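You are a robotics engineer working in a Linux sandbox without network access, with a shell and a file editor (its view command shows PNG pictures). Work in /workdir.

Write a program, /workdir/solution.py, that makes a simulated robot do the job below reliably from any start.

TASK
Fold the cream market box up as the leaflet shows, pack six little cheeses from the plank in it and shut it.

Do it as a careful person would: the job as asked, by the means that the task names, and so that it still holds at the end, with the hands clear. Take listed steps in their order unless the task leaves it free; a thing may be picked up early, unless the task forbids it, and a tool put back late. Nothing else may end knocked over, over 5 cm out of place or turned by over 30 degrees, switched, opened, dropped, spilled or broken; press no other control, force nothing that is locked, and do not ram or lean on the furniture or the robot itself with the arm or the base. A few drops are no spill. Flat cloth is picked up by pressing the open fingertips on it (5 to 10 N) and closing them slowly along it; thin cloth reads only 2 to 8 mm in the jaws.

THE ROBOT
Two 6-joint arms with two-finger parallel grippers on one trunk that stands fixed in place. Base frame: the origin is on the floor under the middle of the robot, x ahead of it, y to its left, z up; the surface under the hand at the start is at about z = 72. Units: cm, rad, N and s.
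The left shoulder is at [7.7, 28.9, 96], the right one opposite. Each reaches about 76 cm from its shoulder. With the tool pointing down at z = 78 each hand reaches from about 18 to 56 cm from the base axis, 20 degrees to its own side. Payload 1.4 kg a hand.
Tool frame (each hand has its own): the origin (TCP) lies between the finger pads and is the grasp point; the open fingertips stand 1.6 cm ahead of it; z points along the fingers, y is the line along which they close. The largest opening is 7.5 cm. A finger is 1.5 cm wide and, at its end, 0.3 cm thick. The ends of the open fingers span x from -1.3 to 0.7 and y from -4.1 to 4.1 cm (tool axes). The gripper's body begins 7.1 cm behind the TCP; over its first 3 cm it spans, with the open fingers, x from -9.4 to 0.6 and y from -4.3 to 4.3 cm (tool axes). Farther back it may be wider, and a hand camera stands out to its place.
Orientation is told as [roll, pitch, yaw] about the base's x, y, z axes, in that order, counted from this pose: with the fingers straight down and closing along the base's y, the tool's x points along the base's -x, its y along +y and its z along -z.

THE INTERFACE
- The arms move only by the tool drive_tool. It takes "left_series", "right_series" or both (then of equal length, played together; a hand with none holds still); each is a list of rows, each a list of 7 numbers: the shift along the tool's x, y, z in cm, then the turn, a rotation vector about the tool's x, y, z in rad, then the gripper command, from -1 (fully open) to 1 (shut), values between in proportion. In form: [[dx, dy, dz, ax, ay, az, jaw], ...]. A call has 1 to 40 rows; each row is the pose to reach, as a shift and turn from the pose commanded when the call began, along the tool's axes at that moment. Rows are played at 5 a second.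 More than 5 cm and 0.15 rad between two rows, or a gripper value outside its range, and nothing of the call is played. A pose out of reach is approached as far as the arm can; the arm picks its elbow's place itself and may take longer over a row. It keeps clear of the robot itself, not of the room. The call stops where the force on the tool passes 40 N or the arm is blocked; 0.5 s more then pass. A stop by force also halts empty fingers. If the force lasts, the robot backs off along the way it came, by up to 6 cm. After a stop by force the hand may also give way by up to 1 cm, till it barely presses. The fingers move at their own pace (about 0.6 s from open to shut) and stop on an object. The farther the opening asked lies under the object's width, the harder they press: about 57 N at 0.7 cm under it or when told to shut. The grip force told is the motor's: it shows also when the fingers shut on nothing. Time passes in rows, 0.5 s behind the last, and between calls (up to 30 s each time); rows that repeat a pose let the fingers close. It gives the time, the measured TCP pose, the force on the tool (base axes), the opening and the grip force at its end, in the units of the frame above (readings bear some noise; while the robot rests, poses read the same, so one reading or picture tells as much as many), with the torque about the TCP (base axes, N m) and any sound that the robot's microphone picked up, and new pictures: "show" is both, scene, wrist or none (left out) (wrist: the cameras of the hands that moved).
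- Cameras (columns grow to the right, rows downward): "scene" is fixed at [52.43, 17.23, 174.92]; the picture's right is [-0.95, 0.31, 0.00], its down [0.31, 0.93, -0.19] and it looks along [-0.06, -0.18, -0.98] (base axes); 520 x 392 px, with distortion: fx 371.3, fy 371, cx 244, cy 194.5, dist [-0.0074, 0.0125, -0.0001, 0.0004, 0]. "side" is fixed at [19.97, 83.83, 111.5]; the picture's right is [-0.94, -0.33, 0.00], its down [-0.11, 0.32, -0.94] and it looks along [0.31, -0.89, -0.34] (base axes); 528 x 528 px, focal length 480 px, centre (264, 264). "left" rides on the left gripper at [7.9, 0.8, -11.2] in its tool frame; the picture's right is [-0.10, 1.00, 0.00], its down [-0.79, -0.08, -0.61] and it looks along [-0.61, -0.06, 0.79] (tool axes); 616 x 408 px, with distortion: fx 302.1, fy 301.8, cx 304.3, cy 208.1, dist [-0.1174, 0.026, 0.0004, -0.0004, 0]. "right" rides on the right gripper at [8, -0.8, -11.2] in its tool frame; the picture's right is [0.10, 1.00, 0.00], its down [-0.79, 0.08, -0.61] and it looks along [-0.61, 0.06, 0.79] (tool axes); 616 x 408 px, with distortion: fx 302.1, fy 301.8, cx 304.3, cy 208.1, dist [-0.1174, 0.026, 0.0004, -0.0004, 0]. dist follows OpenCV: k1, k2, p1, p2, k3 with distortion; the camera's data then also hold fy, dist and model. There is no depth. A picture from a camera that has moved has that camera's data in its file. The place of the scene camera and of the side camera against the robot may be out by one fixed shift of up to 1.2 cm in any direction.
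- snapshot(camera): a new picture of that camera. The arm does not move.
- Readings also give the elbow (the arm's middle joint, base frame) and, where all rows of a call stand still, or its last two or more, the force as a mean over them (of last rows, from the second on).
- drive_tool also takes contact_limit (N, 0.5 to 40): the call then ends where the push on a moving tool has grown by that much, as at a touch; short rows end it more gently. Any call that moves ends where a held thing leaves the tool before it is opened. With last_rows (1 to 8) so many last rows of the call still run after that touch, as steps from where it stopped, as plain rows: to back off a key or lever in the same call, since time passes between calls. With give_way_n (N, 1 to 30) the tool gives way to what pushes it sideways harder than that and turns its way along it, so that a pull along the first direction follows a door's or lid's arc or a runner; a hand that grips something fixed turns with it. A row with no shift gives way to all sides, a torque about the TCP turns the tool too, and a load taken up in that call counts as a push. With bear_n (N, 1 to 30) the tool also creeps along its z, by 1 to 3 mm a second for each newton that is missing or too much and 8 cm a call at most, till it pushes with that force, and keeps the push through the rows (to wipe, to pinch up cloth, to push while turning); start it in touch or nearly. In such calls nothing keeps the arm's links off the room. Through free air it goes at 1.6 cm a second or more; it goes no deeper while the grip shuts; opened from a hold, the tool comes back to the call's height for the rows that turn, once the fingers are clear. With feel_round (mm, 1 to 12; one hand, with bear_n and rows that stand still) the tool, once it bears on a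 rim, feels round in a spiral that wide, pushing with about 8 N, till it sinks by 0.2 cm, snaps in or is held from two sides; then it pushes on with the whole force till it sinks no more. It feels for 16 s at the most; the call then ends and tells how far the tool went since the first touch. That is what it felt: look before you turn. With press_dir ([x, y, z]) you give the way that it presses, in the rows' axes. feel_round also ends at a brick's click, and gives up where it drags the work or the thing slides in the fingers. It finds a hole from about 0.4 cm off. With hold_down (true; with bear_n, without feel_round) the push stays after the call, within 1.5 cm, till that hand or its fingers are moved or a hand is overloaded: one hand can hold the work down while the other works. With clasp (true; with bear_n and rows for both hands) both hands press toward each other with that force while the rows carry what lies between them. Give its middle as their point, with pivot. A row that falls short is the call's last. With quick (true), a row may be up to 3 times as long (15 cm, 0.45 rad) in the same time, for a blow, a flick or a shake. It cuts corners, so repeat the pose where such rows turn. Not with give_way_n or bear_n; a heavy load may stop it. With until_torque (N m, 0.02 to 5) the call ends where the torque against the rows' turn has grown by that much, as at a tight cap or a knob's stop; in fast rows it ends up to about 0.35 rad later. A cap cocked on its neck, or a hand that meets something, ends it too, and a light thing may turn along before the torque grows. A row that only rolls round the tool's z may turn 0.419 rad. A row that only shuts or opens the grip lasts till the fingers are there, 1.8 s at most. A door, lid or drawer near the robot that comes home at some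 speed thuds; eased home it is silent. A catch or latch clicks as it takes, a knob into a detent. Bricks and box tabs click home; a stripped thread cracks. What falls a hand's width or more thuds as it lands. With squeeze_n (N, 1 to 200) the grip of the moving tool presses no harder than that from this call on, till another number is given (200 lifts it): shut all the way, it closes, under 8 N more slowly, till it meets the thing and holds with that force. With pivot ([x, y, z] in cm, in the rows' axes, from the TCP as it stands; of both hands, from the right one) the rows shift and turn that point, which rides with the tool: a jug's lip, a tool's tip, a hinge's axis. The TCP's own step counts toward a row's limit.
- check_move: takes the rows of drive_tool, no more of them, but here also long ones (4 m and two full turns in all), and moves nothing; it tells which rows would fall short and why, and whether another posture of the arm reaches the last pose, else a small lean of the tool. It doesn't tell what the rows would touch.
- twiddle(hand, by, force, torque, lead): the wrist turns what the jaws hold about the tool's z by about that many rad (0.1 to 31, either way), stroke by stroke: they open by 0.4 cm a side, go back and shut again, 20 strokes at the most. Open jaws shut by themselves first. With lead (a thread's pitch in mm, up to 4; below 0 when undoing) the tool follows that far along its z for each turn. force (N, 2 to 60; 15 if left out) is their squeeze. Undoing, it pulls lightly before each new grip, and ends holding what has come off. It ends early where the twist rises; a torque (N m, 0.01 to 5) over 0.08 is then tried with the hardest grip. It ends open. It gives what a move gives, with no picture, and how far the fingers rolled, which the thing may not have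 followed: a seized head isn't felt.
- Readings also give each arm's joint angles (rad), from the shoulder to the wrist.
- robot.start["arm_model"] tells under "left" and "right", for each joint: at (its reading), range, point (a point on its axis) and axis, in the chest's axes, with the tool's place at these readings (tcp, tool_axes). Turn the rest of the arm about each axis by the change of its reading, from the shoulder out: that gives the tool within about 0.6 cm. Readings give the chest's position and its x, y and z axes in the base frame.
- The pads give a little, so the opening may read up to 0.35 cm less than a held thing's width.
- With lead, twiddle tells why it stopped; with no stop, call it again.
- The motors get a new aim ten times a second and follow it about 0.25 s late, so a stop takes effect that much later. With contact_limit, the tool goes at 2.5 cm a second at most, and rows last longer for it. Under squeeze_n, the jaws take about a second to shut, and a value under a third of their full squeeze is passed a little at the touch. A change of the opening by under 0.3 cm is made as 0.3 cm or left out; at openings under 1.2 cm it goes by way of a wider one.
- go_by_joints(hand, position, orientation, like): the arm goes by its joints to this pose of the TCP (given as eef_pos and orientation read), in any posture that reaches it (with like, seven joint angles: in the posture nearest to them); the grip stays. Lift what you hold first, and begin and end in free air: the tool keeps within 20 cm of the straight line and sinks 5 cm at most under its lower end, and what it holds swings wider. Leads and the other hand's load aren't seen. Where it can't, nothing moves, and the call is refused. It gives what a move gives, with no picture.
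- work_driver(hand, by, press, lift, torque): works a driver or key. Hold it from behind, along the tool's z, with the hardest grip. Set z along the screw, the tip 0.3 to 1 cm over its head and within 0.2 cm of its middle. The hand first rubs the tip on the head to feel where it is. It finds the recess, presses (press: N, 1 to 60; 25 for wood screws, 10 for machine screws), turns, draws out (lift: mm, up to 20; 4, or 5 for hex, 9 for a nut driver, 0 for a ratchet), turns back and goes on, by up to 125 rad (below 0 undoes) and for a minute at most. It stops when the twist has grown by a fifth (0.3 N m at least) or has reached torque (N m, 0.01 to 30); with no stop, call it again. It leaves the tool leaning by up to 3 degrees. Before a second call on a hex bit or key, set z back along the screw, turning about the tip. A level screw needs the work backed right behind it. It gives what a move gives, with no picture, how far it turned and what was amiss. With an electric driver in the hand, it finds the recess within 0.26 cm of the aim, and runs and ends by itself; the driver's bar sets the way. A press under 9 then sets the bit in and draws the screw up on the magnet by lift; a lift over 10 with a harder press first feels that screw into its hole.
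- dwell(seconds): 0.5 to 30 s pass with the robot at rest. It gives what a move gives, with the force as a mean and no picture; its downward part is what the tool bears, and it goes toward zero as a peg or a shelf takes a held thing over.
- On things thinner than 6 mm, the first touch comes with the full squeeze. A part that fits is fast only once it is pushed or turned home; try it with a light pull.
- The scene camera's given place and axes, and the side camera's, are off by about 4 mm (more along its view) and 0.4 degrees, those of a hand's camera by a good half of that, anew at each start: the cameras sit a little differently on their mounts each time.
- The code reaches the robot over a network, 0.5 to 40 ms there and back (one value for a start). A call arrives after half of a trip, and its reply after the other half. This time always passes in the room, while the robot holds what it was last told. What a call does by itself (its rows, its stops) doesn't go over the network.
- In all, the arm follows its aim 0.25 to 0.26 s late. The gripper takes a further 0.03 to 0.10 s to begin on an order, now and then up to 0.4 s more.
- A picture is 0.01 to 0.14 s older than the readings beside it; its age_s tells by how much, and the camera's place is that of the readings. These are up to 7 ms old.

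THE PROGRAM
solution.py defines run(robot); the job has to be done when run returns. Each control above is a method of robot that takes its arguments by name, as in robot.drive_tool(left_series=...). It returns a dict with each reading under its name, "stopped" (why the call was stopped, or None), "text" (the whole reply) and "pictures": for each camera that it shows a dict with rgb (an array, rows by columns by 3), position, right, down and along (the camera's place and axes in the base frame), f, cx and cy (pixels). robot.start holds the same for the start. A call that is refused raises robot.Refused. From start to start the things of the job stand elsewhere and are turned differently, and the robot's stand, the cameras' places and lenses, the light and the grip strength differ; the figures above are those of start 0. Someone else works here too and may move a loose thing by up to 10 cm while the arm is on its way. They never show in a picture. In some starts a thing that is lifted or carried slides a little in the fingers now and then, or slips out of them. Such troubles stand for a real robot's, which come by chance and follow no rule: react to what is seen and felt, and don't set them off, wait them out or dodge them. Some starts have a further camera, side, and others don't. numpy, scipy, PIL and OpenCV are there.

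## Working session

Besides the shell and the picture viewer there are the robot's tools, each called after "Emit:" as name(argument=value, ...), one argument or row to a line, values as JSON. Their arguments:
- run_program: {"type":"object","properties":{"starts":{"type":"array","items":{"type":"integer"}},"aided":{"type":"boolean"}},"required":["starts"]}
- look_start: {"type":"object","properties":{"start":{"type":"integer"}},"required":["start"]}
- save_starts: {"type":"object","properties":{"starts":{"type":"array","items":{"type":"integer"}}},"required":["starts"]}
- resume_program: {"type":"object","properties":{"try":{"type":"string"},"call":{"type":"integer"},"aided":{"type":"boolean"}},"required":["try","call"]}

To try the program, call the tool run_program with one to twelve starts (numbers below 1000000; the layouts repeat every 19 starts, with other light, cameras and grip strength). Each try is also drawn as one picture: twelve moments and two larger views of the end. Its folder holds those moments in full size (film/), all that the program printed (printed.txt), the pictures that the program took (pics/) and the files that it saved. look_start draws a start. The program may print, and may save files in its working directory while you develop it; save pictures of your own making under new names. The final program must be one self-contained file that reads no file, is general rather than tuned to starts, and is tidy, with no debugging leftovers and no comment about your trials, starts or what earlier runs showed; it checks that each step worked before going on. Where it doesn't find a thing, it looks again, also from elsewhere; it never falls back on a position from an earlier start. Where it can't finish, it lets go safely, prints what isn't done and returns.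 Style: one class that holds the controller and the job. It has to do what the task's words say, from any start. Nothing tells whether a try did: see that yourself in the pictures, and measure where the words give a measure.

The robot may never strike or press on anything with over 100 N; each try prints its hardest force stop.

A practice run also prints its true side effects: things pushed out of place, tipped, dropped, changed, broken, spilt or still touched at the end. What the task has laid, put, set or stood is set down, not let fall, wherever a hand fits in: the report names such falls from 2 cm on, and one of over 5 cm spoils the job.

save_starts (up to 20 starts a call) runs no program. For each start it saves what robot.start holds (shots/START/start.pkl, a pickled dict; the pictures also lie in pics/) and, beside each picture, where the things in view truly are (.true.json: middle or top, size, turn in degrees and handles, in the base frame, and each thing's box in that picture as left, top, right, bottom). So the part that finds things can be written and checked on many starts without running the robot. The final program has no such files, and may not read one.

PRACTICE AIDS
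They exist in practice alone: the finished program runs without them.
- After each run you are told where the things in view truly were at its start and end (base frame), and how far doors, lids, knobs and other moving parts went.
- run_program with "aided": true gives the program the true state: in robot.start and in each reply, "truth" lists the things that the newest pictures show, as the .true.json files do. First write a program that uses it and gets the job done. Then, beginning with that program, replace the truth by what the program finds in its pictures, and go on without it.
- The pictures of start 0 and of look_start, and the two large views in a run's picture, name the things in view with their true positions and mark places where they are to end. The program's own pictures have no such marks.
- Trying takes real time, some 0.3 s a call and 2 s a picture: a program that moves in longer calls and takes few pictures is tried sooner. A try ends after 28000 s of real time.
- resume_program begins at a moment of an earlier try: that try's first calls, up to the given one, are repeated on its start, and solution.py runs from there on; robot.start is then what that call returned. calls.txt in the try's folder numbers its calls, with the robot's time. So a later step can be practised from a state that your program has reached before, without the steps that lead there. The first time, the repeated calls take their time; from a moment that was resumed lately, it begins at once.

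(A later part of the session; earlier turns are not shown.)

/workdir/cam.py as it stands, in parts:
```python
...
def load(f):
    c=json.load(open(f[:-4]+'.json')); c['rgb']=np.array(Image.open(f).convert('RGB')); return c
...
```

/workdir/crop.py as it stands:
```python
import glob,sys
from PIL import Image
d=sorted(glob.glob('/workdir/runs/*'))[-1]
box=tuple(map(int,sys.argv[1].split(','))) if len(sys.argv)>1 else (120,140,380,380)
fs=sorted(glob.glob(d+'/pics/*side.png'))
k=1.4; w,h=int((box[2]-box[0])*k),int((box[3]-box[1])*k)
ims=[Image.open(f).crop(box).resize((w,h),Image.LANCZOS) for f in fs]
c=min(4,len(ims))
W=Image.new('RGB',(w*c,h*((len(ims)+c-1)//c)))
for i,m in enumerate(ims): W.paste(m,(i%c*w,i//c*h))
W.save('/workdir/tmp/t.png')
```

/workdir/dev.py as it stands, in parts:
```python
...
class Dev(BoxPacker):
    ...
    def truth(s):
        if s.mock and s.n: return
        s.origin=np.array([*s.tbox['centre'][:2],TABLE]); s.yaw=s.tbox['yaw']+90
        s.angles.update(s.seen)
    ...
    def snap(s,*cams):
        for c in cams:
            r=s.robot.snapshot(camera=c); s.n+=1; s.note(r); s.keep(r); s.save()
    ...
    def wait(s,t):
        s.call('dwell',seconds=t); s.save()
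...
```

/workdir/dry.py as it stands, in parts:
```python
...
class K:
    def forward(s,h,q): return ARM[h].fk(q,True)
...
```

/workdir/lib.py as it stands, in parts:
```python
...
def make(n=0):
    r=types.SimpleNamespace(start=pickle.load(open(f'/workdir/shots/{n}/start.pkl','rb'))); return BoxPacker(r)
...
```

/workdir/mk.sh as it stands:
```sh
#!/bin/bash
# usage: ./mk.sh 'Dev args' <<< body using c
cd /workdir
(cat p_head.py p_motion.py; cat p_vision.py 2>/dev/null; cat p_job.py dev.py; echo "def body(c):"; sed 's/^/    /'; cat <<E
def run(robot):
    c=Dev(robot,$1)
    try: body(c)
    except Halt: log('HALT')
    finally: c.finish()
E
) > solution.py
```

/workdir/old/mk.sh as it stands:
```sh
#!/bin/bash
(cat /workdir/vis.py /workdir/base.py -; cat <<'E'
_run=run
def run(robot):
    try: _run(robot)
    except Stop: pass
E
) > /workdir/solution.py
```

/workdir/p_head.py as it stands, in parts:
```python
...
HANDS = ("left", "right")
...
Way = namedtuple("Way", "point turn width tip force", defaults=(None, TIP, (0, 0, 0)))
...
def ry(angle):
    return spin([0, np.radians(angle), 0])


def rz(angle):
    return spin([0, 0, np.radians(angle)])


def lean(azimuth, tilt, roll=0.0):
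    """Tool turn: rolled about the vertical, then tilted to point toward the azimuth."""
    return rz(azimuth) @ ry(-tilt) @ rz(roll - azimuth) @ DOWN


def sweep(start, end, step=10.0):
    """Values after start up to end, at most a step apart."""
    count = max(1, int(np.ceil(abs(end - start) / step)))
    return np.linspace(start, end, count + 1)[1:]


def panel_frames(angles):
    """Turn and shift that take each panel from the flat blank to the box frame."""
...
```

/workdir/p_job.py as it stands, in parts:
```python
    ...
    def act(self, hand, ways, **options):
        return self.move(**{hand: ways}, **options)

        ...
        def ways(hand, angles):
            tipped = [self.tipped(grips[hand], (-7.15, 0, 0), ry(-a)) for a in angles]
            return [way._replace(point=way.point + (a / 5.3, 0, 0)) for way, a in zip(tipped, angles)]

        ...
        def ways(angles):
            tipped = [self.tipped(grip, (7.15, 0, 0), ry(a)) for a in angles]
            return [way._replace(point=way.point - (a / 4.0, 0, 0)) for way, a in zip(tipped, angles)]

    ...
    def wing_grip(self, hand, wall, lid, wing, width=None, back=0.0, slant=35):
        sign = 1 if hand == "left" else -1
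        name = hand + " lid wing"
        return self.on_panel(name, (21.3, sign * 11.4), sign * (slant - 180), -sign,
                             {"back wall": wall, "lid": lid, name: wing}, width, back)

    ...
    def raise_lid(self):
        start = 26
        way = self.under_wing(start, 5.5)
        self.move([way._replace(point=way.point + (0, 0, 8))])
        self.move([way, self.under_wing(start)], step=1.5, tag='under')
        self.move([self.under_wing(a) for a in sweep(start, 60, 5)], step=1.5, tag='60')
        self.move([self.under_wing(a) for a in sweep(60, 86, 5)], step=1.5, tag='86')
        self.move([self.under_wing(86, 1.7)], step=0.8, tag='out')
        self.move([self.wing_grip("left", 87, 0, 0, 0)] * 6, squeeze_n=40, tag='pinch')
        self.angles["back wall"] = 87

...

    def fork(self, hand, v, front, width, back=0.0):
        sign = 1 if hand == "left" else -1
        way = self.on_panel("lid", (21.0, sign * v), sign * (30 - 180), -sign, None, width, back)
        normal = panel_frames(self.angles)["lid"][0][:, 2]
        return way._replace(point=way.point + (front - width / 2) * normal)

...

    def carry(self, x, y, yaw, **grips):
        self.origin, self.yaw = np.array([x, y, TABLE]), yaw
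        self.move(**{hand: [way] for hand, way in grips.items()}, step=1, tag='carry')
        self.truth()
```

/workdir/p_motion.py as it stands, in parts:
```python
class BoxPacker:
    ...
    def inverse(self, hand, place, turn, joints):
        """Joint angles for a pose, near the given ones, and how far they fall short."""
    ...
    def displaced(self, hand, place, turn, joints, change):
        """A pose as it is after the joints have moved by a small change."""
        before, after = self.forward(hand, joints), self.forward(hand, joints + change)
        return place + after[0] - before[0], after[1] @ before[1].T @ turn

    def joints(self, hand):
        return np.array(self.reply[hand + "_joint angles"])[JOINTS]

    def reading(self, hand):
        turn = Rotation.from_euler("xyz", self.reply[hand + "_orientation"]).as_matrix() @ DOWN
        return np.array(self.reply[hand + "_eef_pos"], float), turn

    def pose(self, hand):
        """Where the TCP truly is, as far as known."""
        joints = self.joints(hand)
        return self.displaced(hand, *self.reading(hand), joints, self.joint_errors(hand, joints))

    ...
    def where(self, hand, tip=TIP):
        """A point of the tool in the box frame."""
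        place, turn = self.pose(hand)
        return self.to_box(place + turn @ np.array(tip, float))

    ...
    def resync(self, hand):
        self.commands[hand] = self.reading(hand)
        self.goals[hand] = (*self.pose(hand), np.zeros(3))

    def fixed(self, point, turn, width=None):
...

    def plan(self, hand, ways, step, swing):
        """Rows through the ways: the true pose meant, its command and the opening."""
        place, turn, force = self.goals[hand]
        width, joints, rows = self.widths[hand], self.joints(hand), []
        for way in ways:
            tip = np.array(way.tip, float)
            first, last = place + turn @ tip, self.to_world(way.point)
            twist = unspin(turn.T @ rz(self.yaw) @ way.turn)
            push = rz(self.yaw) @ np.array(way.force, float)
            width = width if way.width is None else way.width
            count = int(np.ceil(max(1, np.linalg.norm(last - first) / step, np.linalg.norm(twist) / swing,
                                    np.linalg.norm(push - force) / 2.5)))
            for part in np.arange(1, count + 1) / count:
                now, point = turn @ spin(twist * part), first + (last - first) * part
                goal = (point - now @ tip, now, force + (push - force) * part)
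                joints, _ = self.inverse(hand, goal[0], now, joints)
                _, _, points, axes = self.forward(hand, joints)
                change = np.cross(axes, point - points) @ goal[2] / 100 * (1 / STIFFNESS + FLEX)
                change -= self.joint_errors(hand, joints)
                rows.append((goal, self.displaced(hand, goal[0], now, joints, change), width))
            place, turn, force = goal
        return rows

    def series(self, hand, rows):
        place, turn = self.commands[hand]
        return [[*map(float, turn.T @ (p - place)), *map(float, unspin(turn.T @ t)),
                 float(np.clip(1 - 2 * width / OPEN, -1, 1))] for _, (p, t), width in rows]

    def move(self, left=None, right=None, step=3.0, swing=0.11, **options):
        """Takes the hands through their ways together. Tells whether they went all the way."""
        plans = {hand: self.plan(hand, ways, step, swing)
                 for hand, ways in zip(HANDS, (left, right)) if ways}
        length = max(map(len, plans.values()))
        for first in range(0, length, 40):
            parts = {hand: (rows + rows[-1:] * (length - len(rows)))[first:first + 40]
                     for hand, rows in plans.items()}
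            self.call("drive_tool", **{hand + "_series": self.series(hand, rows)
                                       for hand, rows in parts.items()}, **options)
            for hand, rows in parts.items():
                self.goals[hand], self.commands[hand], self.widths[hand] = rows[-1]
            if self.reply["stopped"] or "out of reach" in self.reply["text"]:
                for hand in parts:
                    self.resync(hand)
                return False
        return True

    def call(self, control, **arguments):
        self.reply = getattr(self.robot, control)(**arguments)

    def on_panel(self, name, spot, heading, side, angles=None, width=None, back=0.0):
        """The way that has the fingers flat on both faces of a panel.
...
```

```bash
cd /workdir && python3 - <<'EOF'
s=open('p_job.py').read()
a=s.index("    def fork(self"); b=s.index("    def carry(self")
s=s[:a]+'''    HEMS = {"left lid wing": ((18.5, 9.2), 90, -120, -1), "right lid wing": ((18.5, -9.2), -90, 120, 1),
            "lid flap": ((25.35, 2.0), 0, -145, -1)}

    def fork(self, name, out, front, width, back=0.0, push=0.0):
        """The fingers astride the lid's edge, the front one so far out from a crease and before the lid."""
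        spot, outward, heading, side = self.HEMS[name]
        way = self.on_panel("lid", spot + out * rz(outward)[:2, 0], heading, side, None, width, back)
        turn = panel_frames(self.angles)["lid"][0]
        return way._replace(point=way.point + (front - width / 2) * turn[:, 2], force=-push * turn @ rz(outward)[:, 0])

    def hem(self, hand, name):
        self.act(hand, [self.fork(name, 3.6, 0.3, 5, 4), self.fork(name, 3.6, 0.3, 5)], step=1.5, tag='behind')
        self.act(hand, [self.fork(name, *at, 5, 0, push) for *at, push in ((2.4, 2.0, 0), (1.0, 2.9, 1), (-0.5, 3.0, 2.5))], step=0.8, tag='over')
        self.act(hand, [self.fork(name, -2.0, 2.9, 4.6, 0, 3.5), self.fork(name, -2.6, 2.4, 3.6, 0, 3.5)], step=0.8, tag='in')
        self.act(hand, [self.fork(name, -2.6, 0.3, 0, 0, 2)] * 2 + [self.fork(name, -2.6, 0.3, 0)] * 6, squeeze_n=25, tag='hem')

    def unhem(self, hand, name):
        self.act(hand, [self.fork(name, -2.4, 2.8, 4.6)] * 3 + [self.fork(name, 2.5, 2.8, 4.6), self.fork(name, 2.5, 2.8, 4.6, 5)], step=1, tag='unhem')

    def fold_wing(self, hand):
        self.act(hand, [self.wing_grip(hand, 73, 14, a) for a in sweep(0, 95, 6)], step=1, tag='wing')
        self.wait(5)
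        self.act(hand, [self.wing_grip(hand, 73, 14, a) for a in sweep(95, 55, 6)], step=1)
        self.act(hand, [self.wing_grip(hand, 73, 14, 55, 3)] * 3 + [self.wing_grip(hand, 73, 14, 55, 3, 6)], step=1.5, tag='off')
        self.hem(hand, hand + " lid wing")

    def flap_grip(self, angle, width=None, back=0.0):
        return self.on_panel("lid flap", (27.3, 4.0), -140, -1, {"lid flap": angle}, width, back)

    def fold_flap(self):
        self.move([self.flap_grip(0, 4.5, 6)])
        self.move([self.flap_grip(0, 4.5)], step=1.5)
        self.move([self.flap_grip(0, 0)] * 6, squeeze_n=40, tag='pinch')
        self.move([self.flap_grip(a) for a in sweep(0, 70, 6)], step=1, tag='flap')
        self.wait(6)
        self.move([self.flap_grip(a) for a in sweep(70, 40, 6)], step=1)
        self.move([self.flap_grip(40, 3)] * 3 + [self.flap_grip(40, 3, 5)], step=1.5, tag='off')
        self.hem("left", "lid flap")

'''+s[b:]
s=s.replace('self.angles["back wall"] = 87','self.angles.update({"back wall": 73, "lid": 14})').replace("87, 0, 0","73, 14, 0")
open('p_job.py','w').write(s)
s=open('p_motion.py').read()
s=s.replace('''            if self.reply["stopped"] or "out of reach" in self.reply["text"]:
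''','''            if self.reply["stopped"] or "out of reach" in self.reply["text"]:
''')
open('p_motion.py','w').write(s)
EOF
./mk.sh 'resume=(44,137)' <<'EOF'
c.truth(); c.angles.update({'back wall':72,'lid':13})
c.fold_wing('right'); c.snap('side')
c.wait(8)
c.move([c.on_panel('lid',(21,7),-150,-1,None,4.6)._replace(point=c.where('left')+(-.6,0,0))]*3)
c.move([c.fork('left lid wing',2.5,2.8,4.6), c.fork('left lid wing',2.5,2.8,4.6,5)],step=1,tag='unhem'); c.snap('side')
c.fold_flap(); c.snap('side')
c.wait(10)
c.unhem('right','right lid wing'); c.snap('side')
EOF
python3 dry.py 0
```

```text
call 12 left short by 2.1 10 [47.8 29.9 86.3] [-0.27  0.98  1.06  1.54  0.61 -2.01]
call 12 left joint 0.0 j3 @10;
call 14 left short by 4.1 4 [49.8 21.5 97.5] [ 0.03  0.83  0.7   1.54  0.87 -1.48]
call 14 left joint 0.0 j3 @1;
call 15 left short by 1.3 0 [49.6 20.6 96.4] [ 0.05  0.8   0.81  1.54  0.87 -1.46]
call 15 left joint 0.0 j3 @1;
call 21 left short by 7.2 7 [52.  17.1 96.6] [ 0.14  1.05  0.29  1.54  0.95 -1.34]
call 21 left joint -0.4 j2 @7;
call 22 left joint 0.7 j3 @1;
dry ok
```

```bash
cd /workdir && python3 - <<'EOF'
s=open('p_job.py').read()
s=s.replace('"left lid wing": ((18.5, 9.2), 90, -120, -1)','"left lid wing": ((20.0, 9.2), 90, -140, -1)').replace('((25.35, 2.0), 0, -145, -1)','((25.35, 2.0), 0, -140, -1)')
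s=s.replace('''        return way._replace(point=way.point + (front - width / 2) * turn[:, 2], force=-push * turn @ rz(outward)[:, 0])
''','''        tilt = np.interp(out, (-2, 3.6), (0, 22)) if name == "lid flap" else 0
        return Way(way.point + front * turn[:, 2], ry(-tilt) @ way.turn, width, (0, side * width / 2, 1.6),
                   -push * turn @ rz(outward)[:, 0])
''')
s=s.replace("self.fork(name, 3.6, 0.3, 5, 4)","self.fork(name, 3.6, 0.3, 5, 2.5)")
s=s.replace("self.move([self.flap_grip(0, 4.5, 6)])","self.move([self.flap_grip(15, 4.5, 4)._replace(point=self.flap_grip(0, 4.5, 4).point)])")
open('p_job.py','w').write(s)
EOF
cat > tmp/chk.py <<'EOF'
exec(open('/workdir/lib.py').read())
c=make(0); c.angles.update({'back wall':90})
for n in c.HEMS:
    w=c.fork(n,0,3,5); print(n,w.point,'other finger',w.point-w.turn@np.array([0,2*w.tip[1],0]))
EOF
python3 tmp/chk.py
./mk.sh 'resume=(44,137)' <<'EOF'
c.truth(); c.angles.update({'back wall':72,'lid':13})
c.fold_wing('right'); c.snap('side')
c.wait(8)
c.move([c.on_panel('lid',(21,7),-150,-1,None,4.6)._replace(point=c.where('left')+(-.6,0,0))]*3)
c.move([c.fork('left lid wing',2.5,2.8,4.6), c.fork('left lid wing',2.5,2.8,4.6,5)],step=1,tag='unhem'); c.snap('side')
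c.fold_flap(); c.snap('side')
c.wait(10)
c.unhem('right','right lid wing'); c.snap('side')
EOF
python3 dry.py 0
```

```text
left lid wing [ 4.15  9.2  13.  ] other finger [ 9.15  9.2  13.  ]
right lid wing [ 4.15 -9.2  11.5 ] other finger [ 9.15 -9.2  11.5 ]
lid flap [ 4.15  2.   18.35] other finger [ 9.1   2.   19.03]
call 12 left joint 1.8 j3 @11;
dry ok
```

Emit:
resume_program(
  try="runs/044_start0",
  call=137,
  aided=true,
)

```text
start 0: the program ran to its end; ended at 463 s after 28 calls; force stops 0; side effects: none; picture: runs/045_start0/film.png
truly, at the start (base frame, cm): cream market box middle [41.6, 13.0, 72.1], turned -88.0 degrees; little cheese middle [45.0, -17.7, 74.2], turned 120.0 degrees; cream market box inside top [41.8, 13.0, 72.3], turned -88.0 degrees; little cheese middle [36.8, -17.7, 74.2], turned -5.0 degrees; little cheese middle [36.8, -9.3, 74.2], turned -59.0 degrees; little cheese middle [53.2, -17.7, 74.2], turned 66.0 degrees; little cheese middle [45.0, -9.3, 74.2], turned -162.0 degrees; little cheese middle [53.2, -9.3, 74.2], turned -56.0 degrees; plank middle [45.0, -13.5, 72.5], turned -90.0 degrees; cream market box front wall middle [32.0, 12.6, 72.1], turned to -0.0 degrees (shut 90.0, open 0.0); cream market box wall top middle [29.2, 12.5, 72.1], turned to 0.0 degrees (shut 90.0, open 0.0); cream market box inner wall middle [26.5, 12.4, 72.1], turned to 0.0 degrees (shut 90.0, open 0.0); cream market box right front ear middle [32.4, 0.5, 72.1], turned to -0.0 degrees (shut 90.0, open 0.0); cream market box right side middle [42.1, 0.9, 72.1], turned to 0.0 degrees (shut 90.0, open 0.0); cream market box left front ear middle [31.4, 24.7, 72.1], turned to -0.0 degrees (shut 90.0, open 0.0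); cream market box left side middle [41.2, 25.1, 72.1], turned to -0.0 degrees (shut 90.0, open 0.0)
truly, at the end (base frame, cm): cream market box middle [27.9, 15.0, 72.1], turned -87.0 degrees; little cheese middle [45.0, -17.7, 74.2], turned 120.0 degrees; cream market box inside top [28.1, 15.0, 72.3], turned -87.0 degrees; little cheese middle [36.8, -17.7, 74.2], turned -5.0 degrees; little cheese middle [36.8, -9.3, 74.2], turned -59.0 degrees; little cheese middle [53.2, -17.7, 74.2], turned 66.0 degrees; little cheese middle [45.0, -9.3, 74.2], turned -162.0 degrees; little cheese middle [53.2, -9.3, 74.2], turned -56.0 degrees; cream market box lid flap middle [50.9, 16.1, 84.7], turned to 1.3 degrees (shut 90.0, open 0.0); cream market box lid middle [44.2, 15.8, 79.2], turned to 4.2 degrees (shut 90.0, open 0.0); cream market box right lid wing middle [44.0, 5.5, 80.6], turned to 56.1 degrees (shut 90.0, open 0.0); cream market box left lid wing middle [42.9, 24.5, 80.8], turned to 103.5 degrees (shut 90.0, open 0.0); plank middle [45.0, -13.5, 72.5], turned -90.0 degrees; cream market box back wall middle [37.1, 15.4, 73.6], turned to 35.3 degrees (shut 90.0, open 0.0); cream market box right back ear middle [35.4, 8.4, 74.7], turned to 83.8 degrees (shut 90.0, open 0.0); cream market box left back ear middle [34.7, 22.3, 74.7], turned to 83.8 degrees (shut 90.0, open 0.0)
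truly, parts that move: cream market box front wall turns from 90 (shut) to 0 (open) degrees: -0 at the start, -0 to -0 on the way, -0 at the end; cream market box wall top turns from 90 (shut) to 0 (open) degrees: 0 at the start, 0 to 0 on the way, 0 at the end; cream market box inner wall turns from 90 (shut) to 0 (open) degrees: 0 at the start, 0 to 0 on the way, 0 at the end; cream market box right front ear turns from 90 (shut) to 0 (open) degrees: -0 at the start, -0 to -0 on the way, -0 at the end; cream market box right side turns from 90 (shut) to 0 (open) degrees: 0 at the start, 0 to 88.7 on the way, 88.7 at the end; cream market box left front ear turns from 90 (shut) to 0 (open) degrees: -0 at the start, -0 to -0 on the way, -0 at the end; cream market box left side turns from 90 (shut) to 0 (open) degrees: -0 at the start, -0 to 88.7 on the way, 88.7 at the end; cream market box right lid wing turns from 90 (shut) to 0 (open) degrees: -1.3 at the start, -1.3 to 106.7 on the way, 56.1 at the end
```

```bash
cd /workdir && ./lg 200; python3 crop.py
```

```text
/workdir/runs/045_start0
138 wing r(7.1 -9.5 14.8) d(0.2 -0.5 0.6) F(-3.3 -2.0 0.0) w0.23 B(-0.2 0.3)-1/3 LLW=172 RLW=92 L=13 LF=-5 BW=70 
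140  r(7.6 -10.3 14.7) d(0.3 0.2 0.5) F(3.3 3.3 0.3) w0.23 B(-0.3 0.4)+0/3 LLW=172 RLW=55 L=13 BW=70 
141 off r(4.7 -12.6 19.2) d(0.0 -0.1 -0.0) F(0.8 -0.3 0.8) B(-0.3 0.3)+0/3 LLW=172 RLW=52 L=13 BW=70 
142 behind r(9.0 -13.5 12.0) d(0.0 -0.7 0.7) F(0.9 0.1 0.9) B(-0.3 0.3)+0/3 LLW=172 RLW=52 L=13 BW=70 
143 over r(6.8 -9.6 11.5) d(0.5 -0.9 0.0) F(-2.5 -3.3 0.6) B(-0.2 1.1)+0/2 LLW=172 RLW=79 L=14 BW=71 
144 in r(6.6 -7.6 11.1) d(-0.3 -1.0 -0.3) F(-1.3 -4.8 0.0) B(-0.1 1.9)+1/3 RLW=107 LLW=172 L=15 BW=70 
145 hem r(9.3 -8.2 10.7) d(0.4 -1.6 -0.5) F(-1.0 -2.3 -0.8) B(-0.1 1.7)+1/2 RLW=56 LLW=172 L=15 BW=70 
148  l(8.2 8.8 13.5) d(-0.2 0.1 -0.3) F(0.8 -0.3 -0.2) B(-4.9 1.2)-1/5 LLW=132 RLW=56 L=8 BW=54 
149 unhem l(6.8 14.7 16.7) d(-0.1 -0.2 -0.1) F(-2.0 -1.4 -0.7) B(-8.7 2.9)-1/0 RLW=56 LLW=104 L=5 BW=42 
151  l(10.1 6.5 22.7) d(-0.2 -0.1 -0.3) F(2.1 0.2 0.4) B(-8.7 2.9)-1/0 RLW=56 L=5 LLW=104 BW=42 
152  l(10.1 4.2 19.9) d(0.0 0.2 -0.1) F(-3.8 -0.4 -0.7) B(-8.8 2.9)-1/0 RLW=56 L=5 LLW=104 BW=41 
153 pinch l(10.0 4.0 19.9) d(0.0 -0.0 -0.1) F(0.3 -0.1 0.6) B(-8.8 2.9)-1/0 RLW=56 L=5 LLW=104 BW=41 
154 flap l(8.1 4.0 19.1) d(0.1 0.0 0.2) F(-0.2 0.2 1.2) B(-8.9 3.0)-1/0 RLW=56 L=5 LLW=104 BW=41 
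156  l(8.6 3.8 19.6) d(-0.2 -0.2 -0.0) F(-2.3 0.3 -0.2) B(-8.9 3.1)-1/0 RLW=56 L=5 LLW=104 BW=40 
157 off l(6.6 7.3 22.6) d(0.1 0.1 -0.2) F(1.0 -0.8 0.0) B(-8.9 3.1)-1/0 RLW=56 L=5 LLW=104 BW=40 
158 behind l(9.9 2.1 21.8) d(0.0 0.1 0.1) F(-3.2 0.4 -0.9) B(-8.9 3.1)+0/0 RLW=56 L=5 LLW=104 BW=40 
159 over l(6.4 2.4 17.0) d(-0.4 0.4 -0.9) F(-2.3 0.5 0.0) B(-8.9 3.1)+0/0 RLW=56 L=5 LLW=104 BW=40 
160 in l(6.7 2.5 14.7) d(-0.5 0.5 -0.9) F(-0.2 -0.9 0.8) B(-8.8 3.2)+0/0 RLW=56 L=5 LLW=104 BW=40 
161 hem l(9.2 2.0 15.4) d(-0.1 -0.0 -0.1) F(1.0 0.1 -0.4) B(-8.8 3.2)+0/0 RLW=56 L=5 LLW=104 BW=40 
164 unhem r(6.3 -16.6 13.4) d(-0.3 -0.5 -0.5) F(0.2 0.6 -0.9) B(-10.2 4.1)+0/0 L=4 RLW=56 LLW=104 BW=35 
```

View /workdir/tmp/t.png

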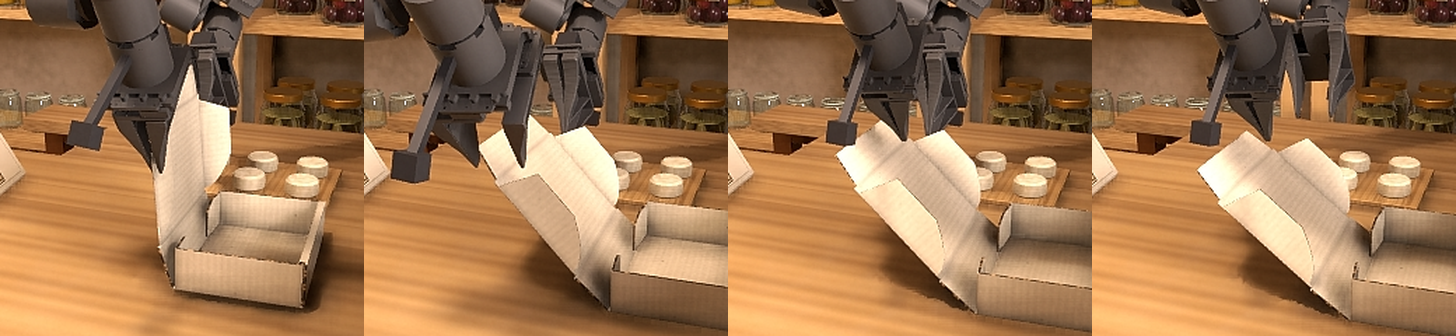

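```bash
cd /workdir && python3 - <<'EOF'
s=open('p_motion.py').read()
s=s.replace('''        self.goals[hand] = (*self.pose(hand), np.zeros(3))
''','''        self.goals[hand] = (*self.pose(hand), np.zeros(3), np.zeros(3))
''')
s=s.replace('''    def plan(self, hand, ways, step, swing):''','''    def plan(self, hand, ways, step, swing, trim):''')
s=s.replace('''        place, turn, force = self.goals[hand]
''','''        place, turn, force, lead = self.goals[hand][:3] + (self.goals[hand][3:] or (np.zeros(3),))
''')
s=s.replace('''np.linalg.norm(push - force) / 2.5)))''','''np.linalg.norm(push - force) / 2.5, np.linalg.norm(trim - lead) / 0.6)))''')
s=s.replace('''goal = (point - now @ tip, now, force + (push - force) * part)''','''goal = (point - now @ tip, now, force + (push - force) * part, lead + (trim - lead) * part)''')
s=s.replace('''self.displaced(hand, goal[0], now, joints, change)''','''self.displaced(hand, goal[0] + goal[3], now, joints, change)''')
s=s.replace('''            place, turn, force = goal
''','''            place, turn, force, lead = goal
''')
s=s.replace('''    def move(self, left=None, right=None, step=3.0, swing=0.11, **options):''','''    def move(self, left=None, right=None, step=3.0, swing=0.11, trims=None, **options):''')
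s=s.replace('''self.plan(hand, ways, step, swing)
''','''self.plan(hand, ways, step, swing, (trims or {}).get(hand, np.zeros(3)))
''')
s=s.replace('''    def call(self, control''','''    def strive(self, trims, rounds=4, within=0.25, **ways):
        """Moves, then leads the commands by what friction and load keep the hands from their last ways."""
        self.move(**ways, step=0.8, trims=trims)
        for _ in range(rounds):
            misses = {hand: rz(self.yaw) @ (way[-1].point - self.where(hand, way[-1].tip)) for hand, way in ways.items()}
            if max(map(np.linalg.norm, misses.values())) < within:
                break
            for hand, miss in misses.items():
                trims[hand] = np.clip(trims.get(hand, 0) + miss, -4, 4)
            self.move(**{hand: way[-1:] for hand, way in ways.items()}, step=0.8, trims=trims)

    def here(self, hand):
        """The way at which a hand is now."""
        return Way(self.where(hand), rz(-self.yaw) @ self.pose(hand)[1])

    def call(self, control''')
open('p_motion.py','w').write(s)
s=open('p_job.py').read()
a=s.index("    def hem(self"); b=s.index("    def unhem(self")
s=s[:a]+'''    def hem(self, hand, name):
        other = HANDS[hand == "left"]
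        hold, trims = [self.here(other)], {}
        self.act(hand, [self.fork(name, 3.6, 0.3, 5, 2.5), self.fork(name, 3.6, 0.3, 5)], step=1.5, tag='behind')
        over = [self.fork(name, *at, 5, 0, push) for *at, push in ((2.4, 2.0, 0), (1.0, 2.9, 1), (-0.5, 3.0, 2.5))]
        self.strive(trims, 2, 0.4, **{hand: over, other: hold})
        self.strive(trims, 3, 0.4, **{hand: [self.fork(name, -2.0, 2.9, 4.6, 0, 3.5), self.fork(name, -2.6, 2.4, 3.8, 0, 3.5)], other: hold})
        self.act(hand, [self.fork(name, -2.6, 0.3, 0, 0, 2)] * 6, squeeze_n=25, trims=trims, tag='hem')
        self.move(**{hand: [self.fork(name, -2.6, 0.3, 0)] * 2, other: hold}, tag='relax')

'''+s[b:]
open('p_job.py','w').write(s)
EOF
./mk.sh 'resume=(45,141)' <<'EOF'
c.hem('right','right lid wing'); c.snap('side')
if c.reply['right_grip_width']<.35 and not c.mock: return
c.wait(8)
c.move([c.on_panel('lid',(21,7),-150,-1,None,4.6)._replace(point=c.where('left')+(-.6,0,0))]*3)
c.move([c.fork('left lid wing',2.5,2.8,4.6), c.fork('left lid wing',2.5,2.8,4.6,5)],step=1,tag='unhem'); c.snap('side')
c.fold_flap(); c.snap('side')
if c.reply['left_grip_width']<.35 and not c.mock: return
c.wait(10)
c.unhem('right','right lid wing'); c.snap('side')
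EOF
python3 dry.py 0
```

```text
call 16 left joint 2.8 j2 @12;
dry ok
```

Emit:
resume_program(
  try="runs/045_start0",
  call=141,
  aided=true,
)

```text
start 0: the program ran to its end; ended at 416 s after 10 calls; force stops 0; side effects: cheese box lid is still touched; cheese box left dust is still touched; cheese box right dust is still touched; picture: runs/046_start0/film.png
truly, at the start (base frame, cm): cream market box middle [41.6, 13.0, 72.1], turned -88.0 degrees; little cheese middle [45.0, -17.7, 74.2], turned 120.0 degrees; cream market box inside top [41.8, 13.0, 72.3], turned -88.0 degrees; little cheese middle [36.8, -17.7, 74.2], turned -5.0 degrees; little cheese middle [36.8, -9.3, 74.2], turned -59.0 degrees; little cheese middle [53.2, -17.7, 74.2], turned 66.0 degrees; little cheese middle [45.0, -9.3, 74.2], turned -162.0 degrees; little cheese middle [53.2, -9.3, 74.2], turned -56.0 degrees; plank middle [45.0, -13.5, 72.5], turned -90.0 degrees; cream market box front wall middle [32.0, 12.6, 72.1], turned to -0.0 degrees (shut 90.0, open 0.0); cream market box wall top middle [29.2, 12.5, 72.1], turned to 0.0 degrees (shut 90.0, open 0.0); cream market box inner wall middle [26.5, 12.4, 72.1], turned to 0.0 degrees (shut 90.0, open 0.0); cream market box right front ear middle [32.4, 0.5, 72.1], turned to -0.0 degrees (shut 90.0, open 0.0); cream market box right side middle [42.1, 0.9, 72.1], turned to 0.0 degrees (shut 90.0, open 0.0); cream market box left front ear middle [31.4, 24.7, 72.1], turned to -0.0 degrees (shut 90.0, open 0.0); cream market box left side middle [41.2, 25.1, 72.1], turned to -0.0 degrees (shut 90.0, open 0.0)
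truly, at the end (base frame, cm): cream market box middle [38.0, 11.3, 72.5], turned -86.0 degrees; little cheese middle [45.0, -17.7, 74.2], turned 120.0 degrees; cream market box inside top [38.2, 11.3, 72.6], turned -86.0 degrees; little cheese middle [36.8, -17.7, 74.2], turned -5.0 degrees; little cheese middle [36.8, -9.3, 74.2], turned -59.0 degrees; little cheese middle [53.2, -17.7, 74.2], turned 66.0 degrees; little cheese middle [45.0, -9.3, 74.2], turned -162.0 degrees; little cheese middle [53.2, -9.3, 74.2], turned -56.0 degrees; cream market box right lid wing middle [48.0, 0.9, 84.3], turned to 5.8 degrees (shut 90.0, open 0.0); cream market box left lid wing middle [46.5, 19.3, 84.4], turned to 172.0 degrees (shut 90.0, open 0.0); cream market box lid middle [47.3, 12.0, 84.0], turned to 12.5 degrees (shut 90.0, open 0.0); cream market box right back ear middle [45.4, 4.9, 75.2], turned to 87.9 degrees (shut 90.0, open 0.0); cream market box lid flap middle [48.1, 11.9, 92.6], turned to -1.3 degrees (shut 90.0, open 0.0); cream market box left back ear middle [44.3, 18.8, 75.3], turned to 87.9 degrees (shut 90.0, open 0.0); cream market box back wall middle [45.9, 11.9, 75.1], turned to 70.3 degrees (shut 90.0, open 0.0); cream market box right side middle [38.7, 1.6, 74.9], turned to 88.7 degrees (shut 90.0, open 0.0)
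truly, parts that move: cream market box front wall turns from 90 (shut) to 0 (open) degrees: -0 at the start, -0 to -0 on the way, -0 at the end; cream market box wall top turns from 90 (shut) to 0 (open) degrees: 0 at the start, 0 to 0 on the way, 0 at the end; cream market box inner wall turns from 90 (shut) to 0 (open) degrees: 0 at the start, 0 to 0 on the way, 0 at the end; cream market box right front ear turns from 90 (shut) to 0 (open) degrees: -0 at the start, -0 to -0 on the way, -0 at the end; cream market box right side turns from 90 (shut) to 0 (open) degrees: 0 at the start, 0 to 88.7 on the way, 88.7 at the end; cream market box left front ear turns from 90 (shut) to 0 (open) degrees: -0 at the start, -0 to -0 on the way, -0 at the end; cream market box left side turns from 90 (shut) to 0 (open) degrees: -0 at the start, -0 to 88.7 on the way, 88.7 at the end; cream market box left lid wing turns from 90 (shut) to 0 (open) degrees: 172 at the start, 172 to 172 on the way, 172 at the end
```

```bash
cd /workdir && ./lg 200; python3 crop.py
```

```text
/workdir/runs/046_start0
142 behind r(8.9 -13.5 12.0) d(0.0 -0.7 0.7) F(-0.2 -0.6 0.8) B(-0.3 0.3)+0/3 LLW=172 RLW=52 L=13 BW=70 
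143  l(8.3 8.1 13.9) d(-0.5 0.4 -0.1) F(-0.3 2.7 0.3) w0.49 r(6.9 -9.8 11.5) d(0.6 -1.1 -0.0) F(-0.0 -4.3 -0.2) B(-0.9 0.9)+0/2 LLW=172 RLW=73 L=13 BW=70 
144  l(8.3 8.4 13.9) d(-0.5 0.8 -0.1) F(-0.4 3.6 0.1) w0.49 r(6.3 -9.0 10.8) d(0.1 -0.3 -0.7) F(1.2 -3.4 -0.7) B(-1.2 1.7)+0/3 LLW=172 RLW=83 L=13 BW=70 
145  l(9.4 8.0 14.0) d(0.6 0.4 0.1) F(1.6 2.7 0.7) w0.49 r(5.5 -8.4 11.1) d(-0.8 0.3 -0.4) F(-0.6 -3.5 -0.9) B(-0.0 1.3)+0/3 RLW=102 LLW=172 L=14 BW=70 
146  l(9.2 7.1 14.1) d(0.4 -0.5 0.2) F(-0.2 2.2 0.7) w0.49 r(6.0 -4.8 13.0) d(-0.8 1.8 1.5) F(-2.8 -1.8 0.0) w3.95 B(-0.2 0.2)+0/3 LLW=172 RLW=55 L=13 BW=69 
147  l(9.1 7.1 13.5) d(0.3 -0.5 -0.4) F(0.8 0.2 0.1) w0.49 r(6.6 -6.1 11.9) d(-0.2 0.5 0.4) F(-0.8 0.6 0.4) w3.95 B(-0.1 -0.1)+0/2 LLW=172 RLW=47 L=13 BW=71 
148  l(9.0 7.4 14.0) d(0.3 -0.2 0.1) F(2.2 -0.2 -0.3) w0.49 r(6.7 -6.6 11.2) d(-0.1 -0.0 -0.2) F(-1.8 -0.4 0.1) w3.95 B(-0.0 -0.1)+1/2 LLW=172 RLW=44 L=13 BW=70 
149 hem r(9.1 -7.3 10.9) d(0.2 -0.7 -0.4) F(-2.0 -0.8 0.0) w1.06 B(0.1 -0.2)+3/2 RLW=19 LLW=172 L=13 BW=70 
150 relax l(8.7 7.7 13.7) d(-0.1 0.1 -0.2) F(1.5 0.6 0.4) w0.49 r(8.8 -7.2 11.0) d(-0.1 -0.6 -0.3) F(0.3 -1.0 -0.5) w0.27 B(-0.3 -0.1)+1/2 RLW=6 LLW=172 L=12 BW=70 
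```

View /workdir/tmp/t.png

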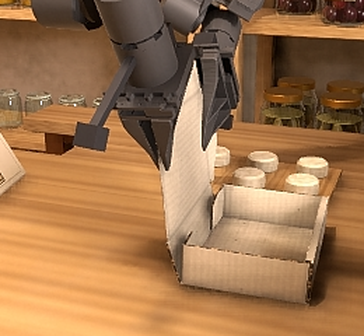

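```bash
cd /workdir && ./mk.sh '' <<'EOF'
rng=np.random.default_rng(1); D=[]
for h in HANDS: c.resync(h)
q={h:c.joints(h) for h in HANDS}
for k in range(14):
    tgt={}
    for h,s in zip(HANDS,(1,-1)):
        p=np.array([rng.uniform(34,50),s*rng.uniform(17,30),rng.uniform(84,94)]); R=lean(rng.uniform(-90,90),rng.uniform(10,40),rng.uniform(-40,40))
        qq,e=c.inverse(h,p,R,q[h].copy()); tgt[h]=qq if e<.1 else q[h]
    for kind in range(5):
        if kind: tgt={h:q[h]+rng.normal(0,1,6)*np.array([.03,.03,.03,.06,.06,.06])*(1,1,.4,.15,2)[kind] for h in HANDS}
        n=int(max(1,max(np.abs(tgt[h]-q[h]).max() for h in HANDS)/(.02 if kind==4 else .04)+1)); n=min(n,40); ser={}
        for h in HANDS:
            rows=[(None,c.forward(h,q[h]+(tgt[h]-q[h])*t)[:2],7.5) for t in np.arange(1,n+1)/n]
            ser[h+'_series']=c.series(h,rows); c.commands[h]=rows[-1][1]
        c.call('drive_tool',**ser); bad='out of reach' in c.reply['text'] or bool(c.reply['stopped'])
        for h in HANDS:
            qr,_=c.inverse(h,*c.reading(h),c.joints(h))
            D.append(dict(h=h,prev=q[h],cmd=tgt[h],meas=c.joints(h),qr=qr,kind=kind,bad=bad,F=c.reply[h+'_force']))
            q[h]=tgt[h]
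            if bad: c.resync(h); q[h]=c.joints(h)
pickle.dump(D,open('fr.pkl','wb'))
EOF
python3 dry.py 0
```

```text
call 1 right joint 0.6 j3 @19;
call 2 right joint 0.7 j3 @1;
call 3 right joint 0.0 j3 @2;
call 4 right short by 0.1 0 [ 47.4 -23.4  91.4] [0.36 0.95 0.82 1.54 2.21 0.43]
call 4 right joint 0.0 j3 @1;
call 5 right joint 0.0 j3 @1;
call 6 right joint 0.4 j3 @1;
call 16 left joint 1.1 j3 @33;
call 17 left joint 1.0 j3 @4;
call 18 left joint 1.3 j3 @1;
call 19 left joint 1.7 j3 @1;
call 20 left joint 0.9 j3 @9;
call 21 left joint 1.4 j3 @1;
call 52 right joint 2.9 j3 @3;
call 53 right joint 2.1 j3 @2;
call 54 right joint 1.9 j3 @1;
call 55 right joint 2.0 j3 @1;
dry ok
```

Emit:
run_program(
  starts=[0,1,2],
  aided=true,
)

```text
start 0: the program ran to its end; ended at 147 s after 70 calls; force stops 0; side effects: none; picture: runs/047_start0/film.png
truly, at the start (base frame, cm): cream market box middle [41.6, 13.0, 72.1], turned -88.0 degrees; little cheese middle [45.0, -17.7, 74.2], turned 120.0 degrees; cream market box inside top [41.8, 13.0, 72.3], turned -88.0 degrees; little cheese middle [36.8, -17.7, 74.2], turned -5.0 degrees; little cheese middle [36.8, -9.3, 74.2], turned -59.0 degrees; little cheese middle [53.2, -17.7, 74.2], turned 66.0 degrees; little cheese middle [45.0, -9.3, 74.2], turned -162.0 degrees; little cheese middle [53.2, -9.3, 74.2], turned -56.0 degrees; plank middle [45.0, -13.5, 72.5], turned -90.0 degrees; cream market box front wall middle [32.0, 12.6, 72.1], turned to -0.0 degrees (shut 90.0, open 0.0); cream market box wall top middle [29.2, 12.5, 72.1], turned to 0.0 degrees (shut 90.0, open 0.0); cream market box inner wall middle [26.5, 12.4, 72.1], turned to 0.0 degrees (shut 90.0, open 0.0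); cream market box right front ear middle [32.4, 0.5, 72.1], turned to -0.0 degrees (shut 90.0, open 0.0); cream market box right side middle [42.1, 0.9, 72.1], turned to 0.0 degrees (shut 90.0, open 0.0); cream market box left front ear middle [31.4, 24.7, 72.1], turned to -0.0 degrees (shut 90.0, open 0.0); cream market box left side middle [41.2, 25.1, 72.1], turned to -0.0 degrees (shut 90.0, open 0.0)
truly, at the end (base frame, cm): cream market box middle [41.6, 13.0, 72.1], turned -88.0 degrees; little cheese middle [45.0, -17.7, 74.2], turned 120.0 degrees; cream market box inside top [41.8, 13.0, 72.3], turned -88.0 degrees; little cheese middle [36.8, -17.7, 74.2], turned -5.0 degrees; little cheese middle [36.8, -9.3, 74.2], turned -59.0 degrees; little cheese middle [53.2, -17.7, 74.2], turned 66.0 degrees; little cheese middle [45.0, -9.3, 74.2], turned -162.0 degrees; little cheese middle [53.2, -9.3, 74.2], turned -56.0 degrees; cream market box left side middle [41.2, 25.1, 72.1], turned to -0.0 degrees (shut 90.0, open 0.0); plank middle [45.0, -13.5, 72.5], turned -90.0 degrees; cream market box front wall middle [32.0, 12.6, 72.1], turned to -0.0 degrees (shut 90.0, open 0.0); cream market box back wall middle [51.2, 13.4, 72.1], turned to -0.0 degrees (shut 90.0, open 0.0); cream market box left front ear middle [31.4, 24.7, 72.1], turned to -0.0 degrees (shut 90.0, open 0.0); cream market box left back ear middle [50.7, 25.5, 72.1], turned to 0.0 degrees (shut 90.0, open 0.0); cream market box wall top middle [29.2, 12.5, 72.1], turned to 0.0 degrees (shut 90.0, open 0.0); cream market box inner wall middle [26.5, 12.4, 72.1], turned to 0.0 degrees (shut 90.0, open 0.0)
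truly, parts that move: cream market box front wall turns from 90 (shut) to 0 (open) degrees: -0 at the start, -0 to -0 on the way, -0 at the end; cream market box wall top turns from 90 (shut) to 0 (open) degrees: 0 at the start, 0 to 0 on the way, 0 at the end; cream market box inner wall turns from 90 (shut) to 0 (open) degrees: 0 at the start, 0 to 0 on the way, 0 at the end; cream market box right front ear turns from 90 (shut) to 0 (open) degrees: -0 at the start, -0 to -0 on the way, -0 at the end; cream market box right side turns from 90 (shut) to 0 (open) degrees: 0 at the start, 0 to 0 on the way, 0 at the end; cream market box left front ear turns from 90 (shut) to 0 (open) degrees: -0 at the start, -0 to -0 on the way, -0 at the end; cream market box left side turns from 90 (shut) to 0 (open) degrees: -0 at the start, -0 to -0 on the way, -0 at the end; cream market box left back ear turns from 90 (shut) to 0 (open) degrees: 0 at the start, 0 to 0 on the way, 0 at the end

start 1: the program ran to its end; ended at 148 s after 70 calls; force stops 0; side effects: none; picture: runs/047_start1/film.png
truly, at the start (base frame, cm): cream market box middle [44.5, 17.4, 72.1], turned -87.0 degrees; little cheese middle [45.8, -9.4, 74.2], turned -160.0 degrees; cream market box inside top [44.7, 17.4, 72.3], turned -87.0 degrees; little cheese middle [37.6, -9.6, 74.2], turned -57.0 degrees; little cheese middle [46.0, -17.8, 74.2], turned 121.0 degrees; little cheese middle [37.8, -18.0, 74.2], turned -3.0 degrees; little cheese middle [54.0, -9.1, 74.2], turned -54.0 degrees; little cheese middle [54.2, -17.5, 74.2], turned 68.0 degrees; cream market box front wall middle [34.9, 16.9, 72.1], turned to -0.0 degrees (shut 90.0, open 0.0); cream market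 box wall top middle [32.1, 16.8, 72.1], turned to 0.0 degrees (shut 90.0, open 0.0); cream market box inner wall middle [29.4, 16.7, 72.1], turned to 0.0 degrees (shut 90.0, open 0.0); cream market box right front ear middle [35.4, 4.8, 72.1], turned to -0.0 degrees (shut 90.0, open 0.0); cream market box right side middle [45.1, 5.3, 72.1], turned to 0.0 degrees (shut 90.0, open 0.0); cream market box left front ear middle [34.2, 29.0, 72.1], turned to -0.0 degrees (shut 90.0, open 0.0); cream market box left side middle [43.9, 29.5, 72.1], turned to -0.0 degrees (shut 90.0, open 0.0); cream market box back wall middle [54.1, 17.9, 72.1], turned to -0.0 degrees (shut 90.0, open 0.0)
truly, at the end (base frame, cm): cream market box middle [44.5, 17.4, 72.1], turned -87.0 degrees; little cheese middle [45.8, -9.4, 74.2], turned -160.0 degrees; cream market box inside top [44.7, 17.4, 72.3], turned -87.0 degrees; little cheese middle [37.6, -9.6, 74.2], turned -57.0 degrees; little cheese middle [46.0, -17.8, 74.2], turned 121.0 degrees; little cheese middle [37.8, -18.0, 74.2], turned -3.0 degrees; little cheese middle [54.0, -9.1, 74.2], turned -54.0 degrees; little cheese middle [54.2, -17.5, 74.2], turned 68.0 degrees; cream market box front wall middle [34.9, 16.9, 72.1], turned to -0.0 degrees (shut 90.0, open 0.0); plank middle [45.9, -13.6, 72.5], turned -88.0 degrees; cream market box wall top middle [32.1, 16.8, 72.1], turned to 0.0 degrees (shut 90.0, open 0.0); cream market box inner wall middle [29.4, 16.7, 72.1], turned to 0.0 degrees (shut 90.0, open 0.0); cream market box left side middle [43.9, 29.5, 72.1], turned to -0.0 degrees (shut 90.0, open 0.0); cream market box back wall middle [54.1, 17.9, 72.1], turned to -0.0 degrees (shut 90.0, open 0.0);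 cream market box right side middle [45.1, 5.3, 72.1], turned to 0.0 degrees (shut 90.0, open 0.0); cream market box left front ear middle [34.2, 29.0, 72.1], turned to -0.0 degrees (shut 90.0, open 0.0)
truly, parts that move: cream market box front wall turns from 90 (shut) to 0 (open) degrees: -0 at the start, -0 to -0 on the way, -0 at the end; cream market box wall top turns from 90 (shut) to 0 (open) degrees: 0 at the start, 0 to 0 on the way, 0 at the end; cream market box inner wall turns from 90 (shut) to 0 (open) degrees: 0 at the start, 0 to 0 on the way, 0 at the end; cream market box right front ear turns from 90 (shut) to 0 (open) degrees: -0 at the start, -0 to -0 on the way, -0 at the end; cream market box right side turns from 90 (shut) to 0 (open) degrees: 0 at the start, 0 to 0 on the way, 0 at the end; cream market box left front ear turns from 90 (shut) to 0 (open) degrees: -0 at the start, -0 to -0 on the way, -0 at the end; cream market box left side turns from 90 (shut) to 0 (open) degrees: -0 at the start, -0 to -0 on the way, -0 at the end; cream market box back wall turns from 90 (shut) to 0 (open) degrees: -0 at the start, -0 to -0 on the way, -0 at the end

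start 2: the program ran to its end; ended at 146 s after 70 calls; force stops 0; side effects: none; picture: runs/047_start2/film.png
truly, at the start (base frame, cm): cream market box middle [41.8, 14.7, 72.1], turned -87.0 degrees; little cheese middle [38.7, -9.1, 74.2], turned -60.0 degrees; cream market box inside top [42.0, 14.7, 72.3], turned -87.0 degrees; little cheese middle [46.7, -17.6, 74.2], turned 118.0 degrees; little cheese middle [38.5, -17.5, 74.2], turned -6.0 degrees; little cheese middle [46.9, -9.2, 74.2], turned -163.0 degrees; little cheese middle [55.1, -9.4, 74.2], turned -57.0 degrees; little cheese middle [54.9, -17.8, 74.2], turned 65.0 degrees; cream market box front wall middle [32.2, 14.2, 72.1], turned to -0.0 degrees (shut 90.0, open 0.0); cream market box wall top middle [29.4, 14.0, 72.1], turned to 0.0 degrees (shut 90.0, open 0.0); cream market box inner wall middle [26.7, 13.9, 72.1], turned to 0.0 degrees (shut 90.0, open 0.0); cream market box right front ear middle [32.8, 2.1, 72.1], turned to -0.0 degrees (shut 90.0, open 0.0); cream market box right side middle [42.5, 2.6, 72.1], turned to 0.0 degrees (shut 90.0, open 0.0); cream market box left front ear middle [31.4, 26.3, 72.1], turned to -0.0 degrees (shut 90.0, open 0.0); cream market box left side middle [41.2, 26.8, 72.1], turned to -0.0 degrees (shut 90.0, open 0.0); cream market box back wall middle [51.5, 15.2, 72.1], turned to -0.0 degrees (shut 90.0, open 0.0)
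truly, at the end (base frame, cm): cream market box middle [41.8, 14.7, 72.1], turned -87.0 degrees; little cheese middle [38.7, -9.1, 74.2], turned -60.0 degrees; cream market box inside top [42.0, 14.7, 72.3], turned -87.0 degrees; little cheese middle [46.7, -17.6, 74.2], turned 118.0 degrees; little cheese middle [38.5, -17.5, 74.2], turned -6.0 degrees; little cheese middle [46.9, -9.2, 74.2], turned -163.0 degrees; little cheese middle [55.1, -9.4, 74.2], turned -57.0 degrees; little cheese middle [54.9, -17.8, 74.2], turned 65.0 degrees; cream market box left side middle [41.2, 26.8, 72.1], turned to -0.0 degrees (shut 90.0, open 0.0); cream market box front wall middle [32.2, 14.2, 72.1], turned to -0.0 degrees (shut 90.0, open 0.0); cream market box back wall middle [51.5, 15.2, 72.1], turned to -0.0 degrees (shut 90.0, open 0.0); plank middle [46.8, -13.4, 72.5], turned -91.0 degrees; cream market box left front ear middle [31.4, 26.3, 72.1], turned to -0.0 degrees (shut 90.0, open 0.0); cream market box left back ear middle [50.7, 27.3, 72.1], turned to 0.0 degrees (shut 90.0, open 0.0); cream market box wall top middle [29.4, 14.0, 72.1], turned to 0.0 degrees (shut 90.0, open 0.0); cream market box inner wall middle [26.7, 13.9, 72.1], turned to 0.0 degrees (shut 90.0, open 0.0)
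truly, parts that move: cream market box front wall turns from 90 (shut) to 0 (open) degrees: -0 at the start, -0 to -0 on the way, -0 at the end; cream market box wall top turns from 90 (shut) to 0 (open) degrees: 0 at the start, 0 to 0 on the way, 0 at the end; cream market box inner wall turns from 90 (shut) to 0 (open) degrees: 0 at the start, 0 to 0 on the way, 0 at the end; cream market box right front ear turns from 90 (shut) to 0 (open) degrees: -0 at the start, -0 to -0 on the way, -0 at the end; cream market box right side turns from 90 (shut) to 0 (open) degrees: 0 at the start, 0 to 0 on the way, 0 at the end; cream market box left front ear turns from 90 (shut) to 0 (open) degrees: -0 at the start, -0 to -0 on the way, -0 at the end; cream market box left side turns from 90 (shut) to 0 (open) degrees: -0 at the start, -0 to -0 on the way, -0 at the end; cream market box back wall turns from 90 (shut) to 0 (open) degrees: -0 at the start, -0 to -0 on the way, -0 at the end
```

```bash
cd /workdir && cat > tmp/fr.py <<'EOF'
import pickle,numpy as np,matplotlib; matplotlib.use('Agg'); import matplotlib.pyplot as plt
fig,ax=plt.subplots(2,6,figsize=(16,6))
for s,col in zip((0,1,2),'rgb'):
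    D=pickle.load(open(f'/workdir/runs/047_start{s}/fr.pkl','rb'))
    for i,h in enumerate(('left','right')):
        d=[x for x in D if x['h']==h and not x['bad']]
        dq=np.array([x['cmd']-x['prev'] for x in d]); e=np.array([x['cmd']-x['meas'] for x in d])
        for j in range(6): ax[i,j].plot(np.clip(dq[:,j],-.12,.12),e[:,j],col+'.',ms=4); ax[i,j].grid(True)
plt.tight_layout(); plt.savefig('/workdir/tmp/t.png',dpi=85)
EOF
python3 tmp/fr.py
```

```text
Traceback (most recent call last):
  File "/workdir/tmp/fr.py", line 1, in <module>
    import pickle,numpy as np,matplotlib; matplotlib.use('Agg'); import matplotlib.pyplot as plt
    ^^^^^^^^^^^^^^^^^^^^^^^^^^^^^^^^^^^^
ModuleNotFoundError: No module named 'matplotlib'
```

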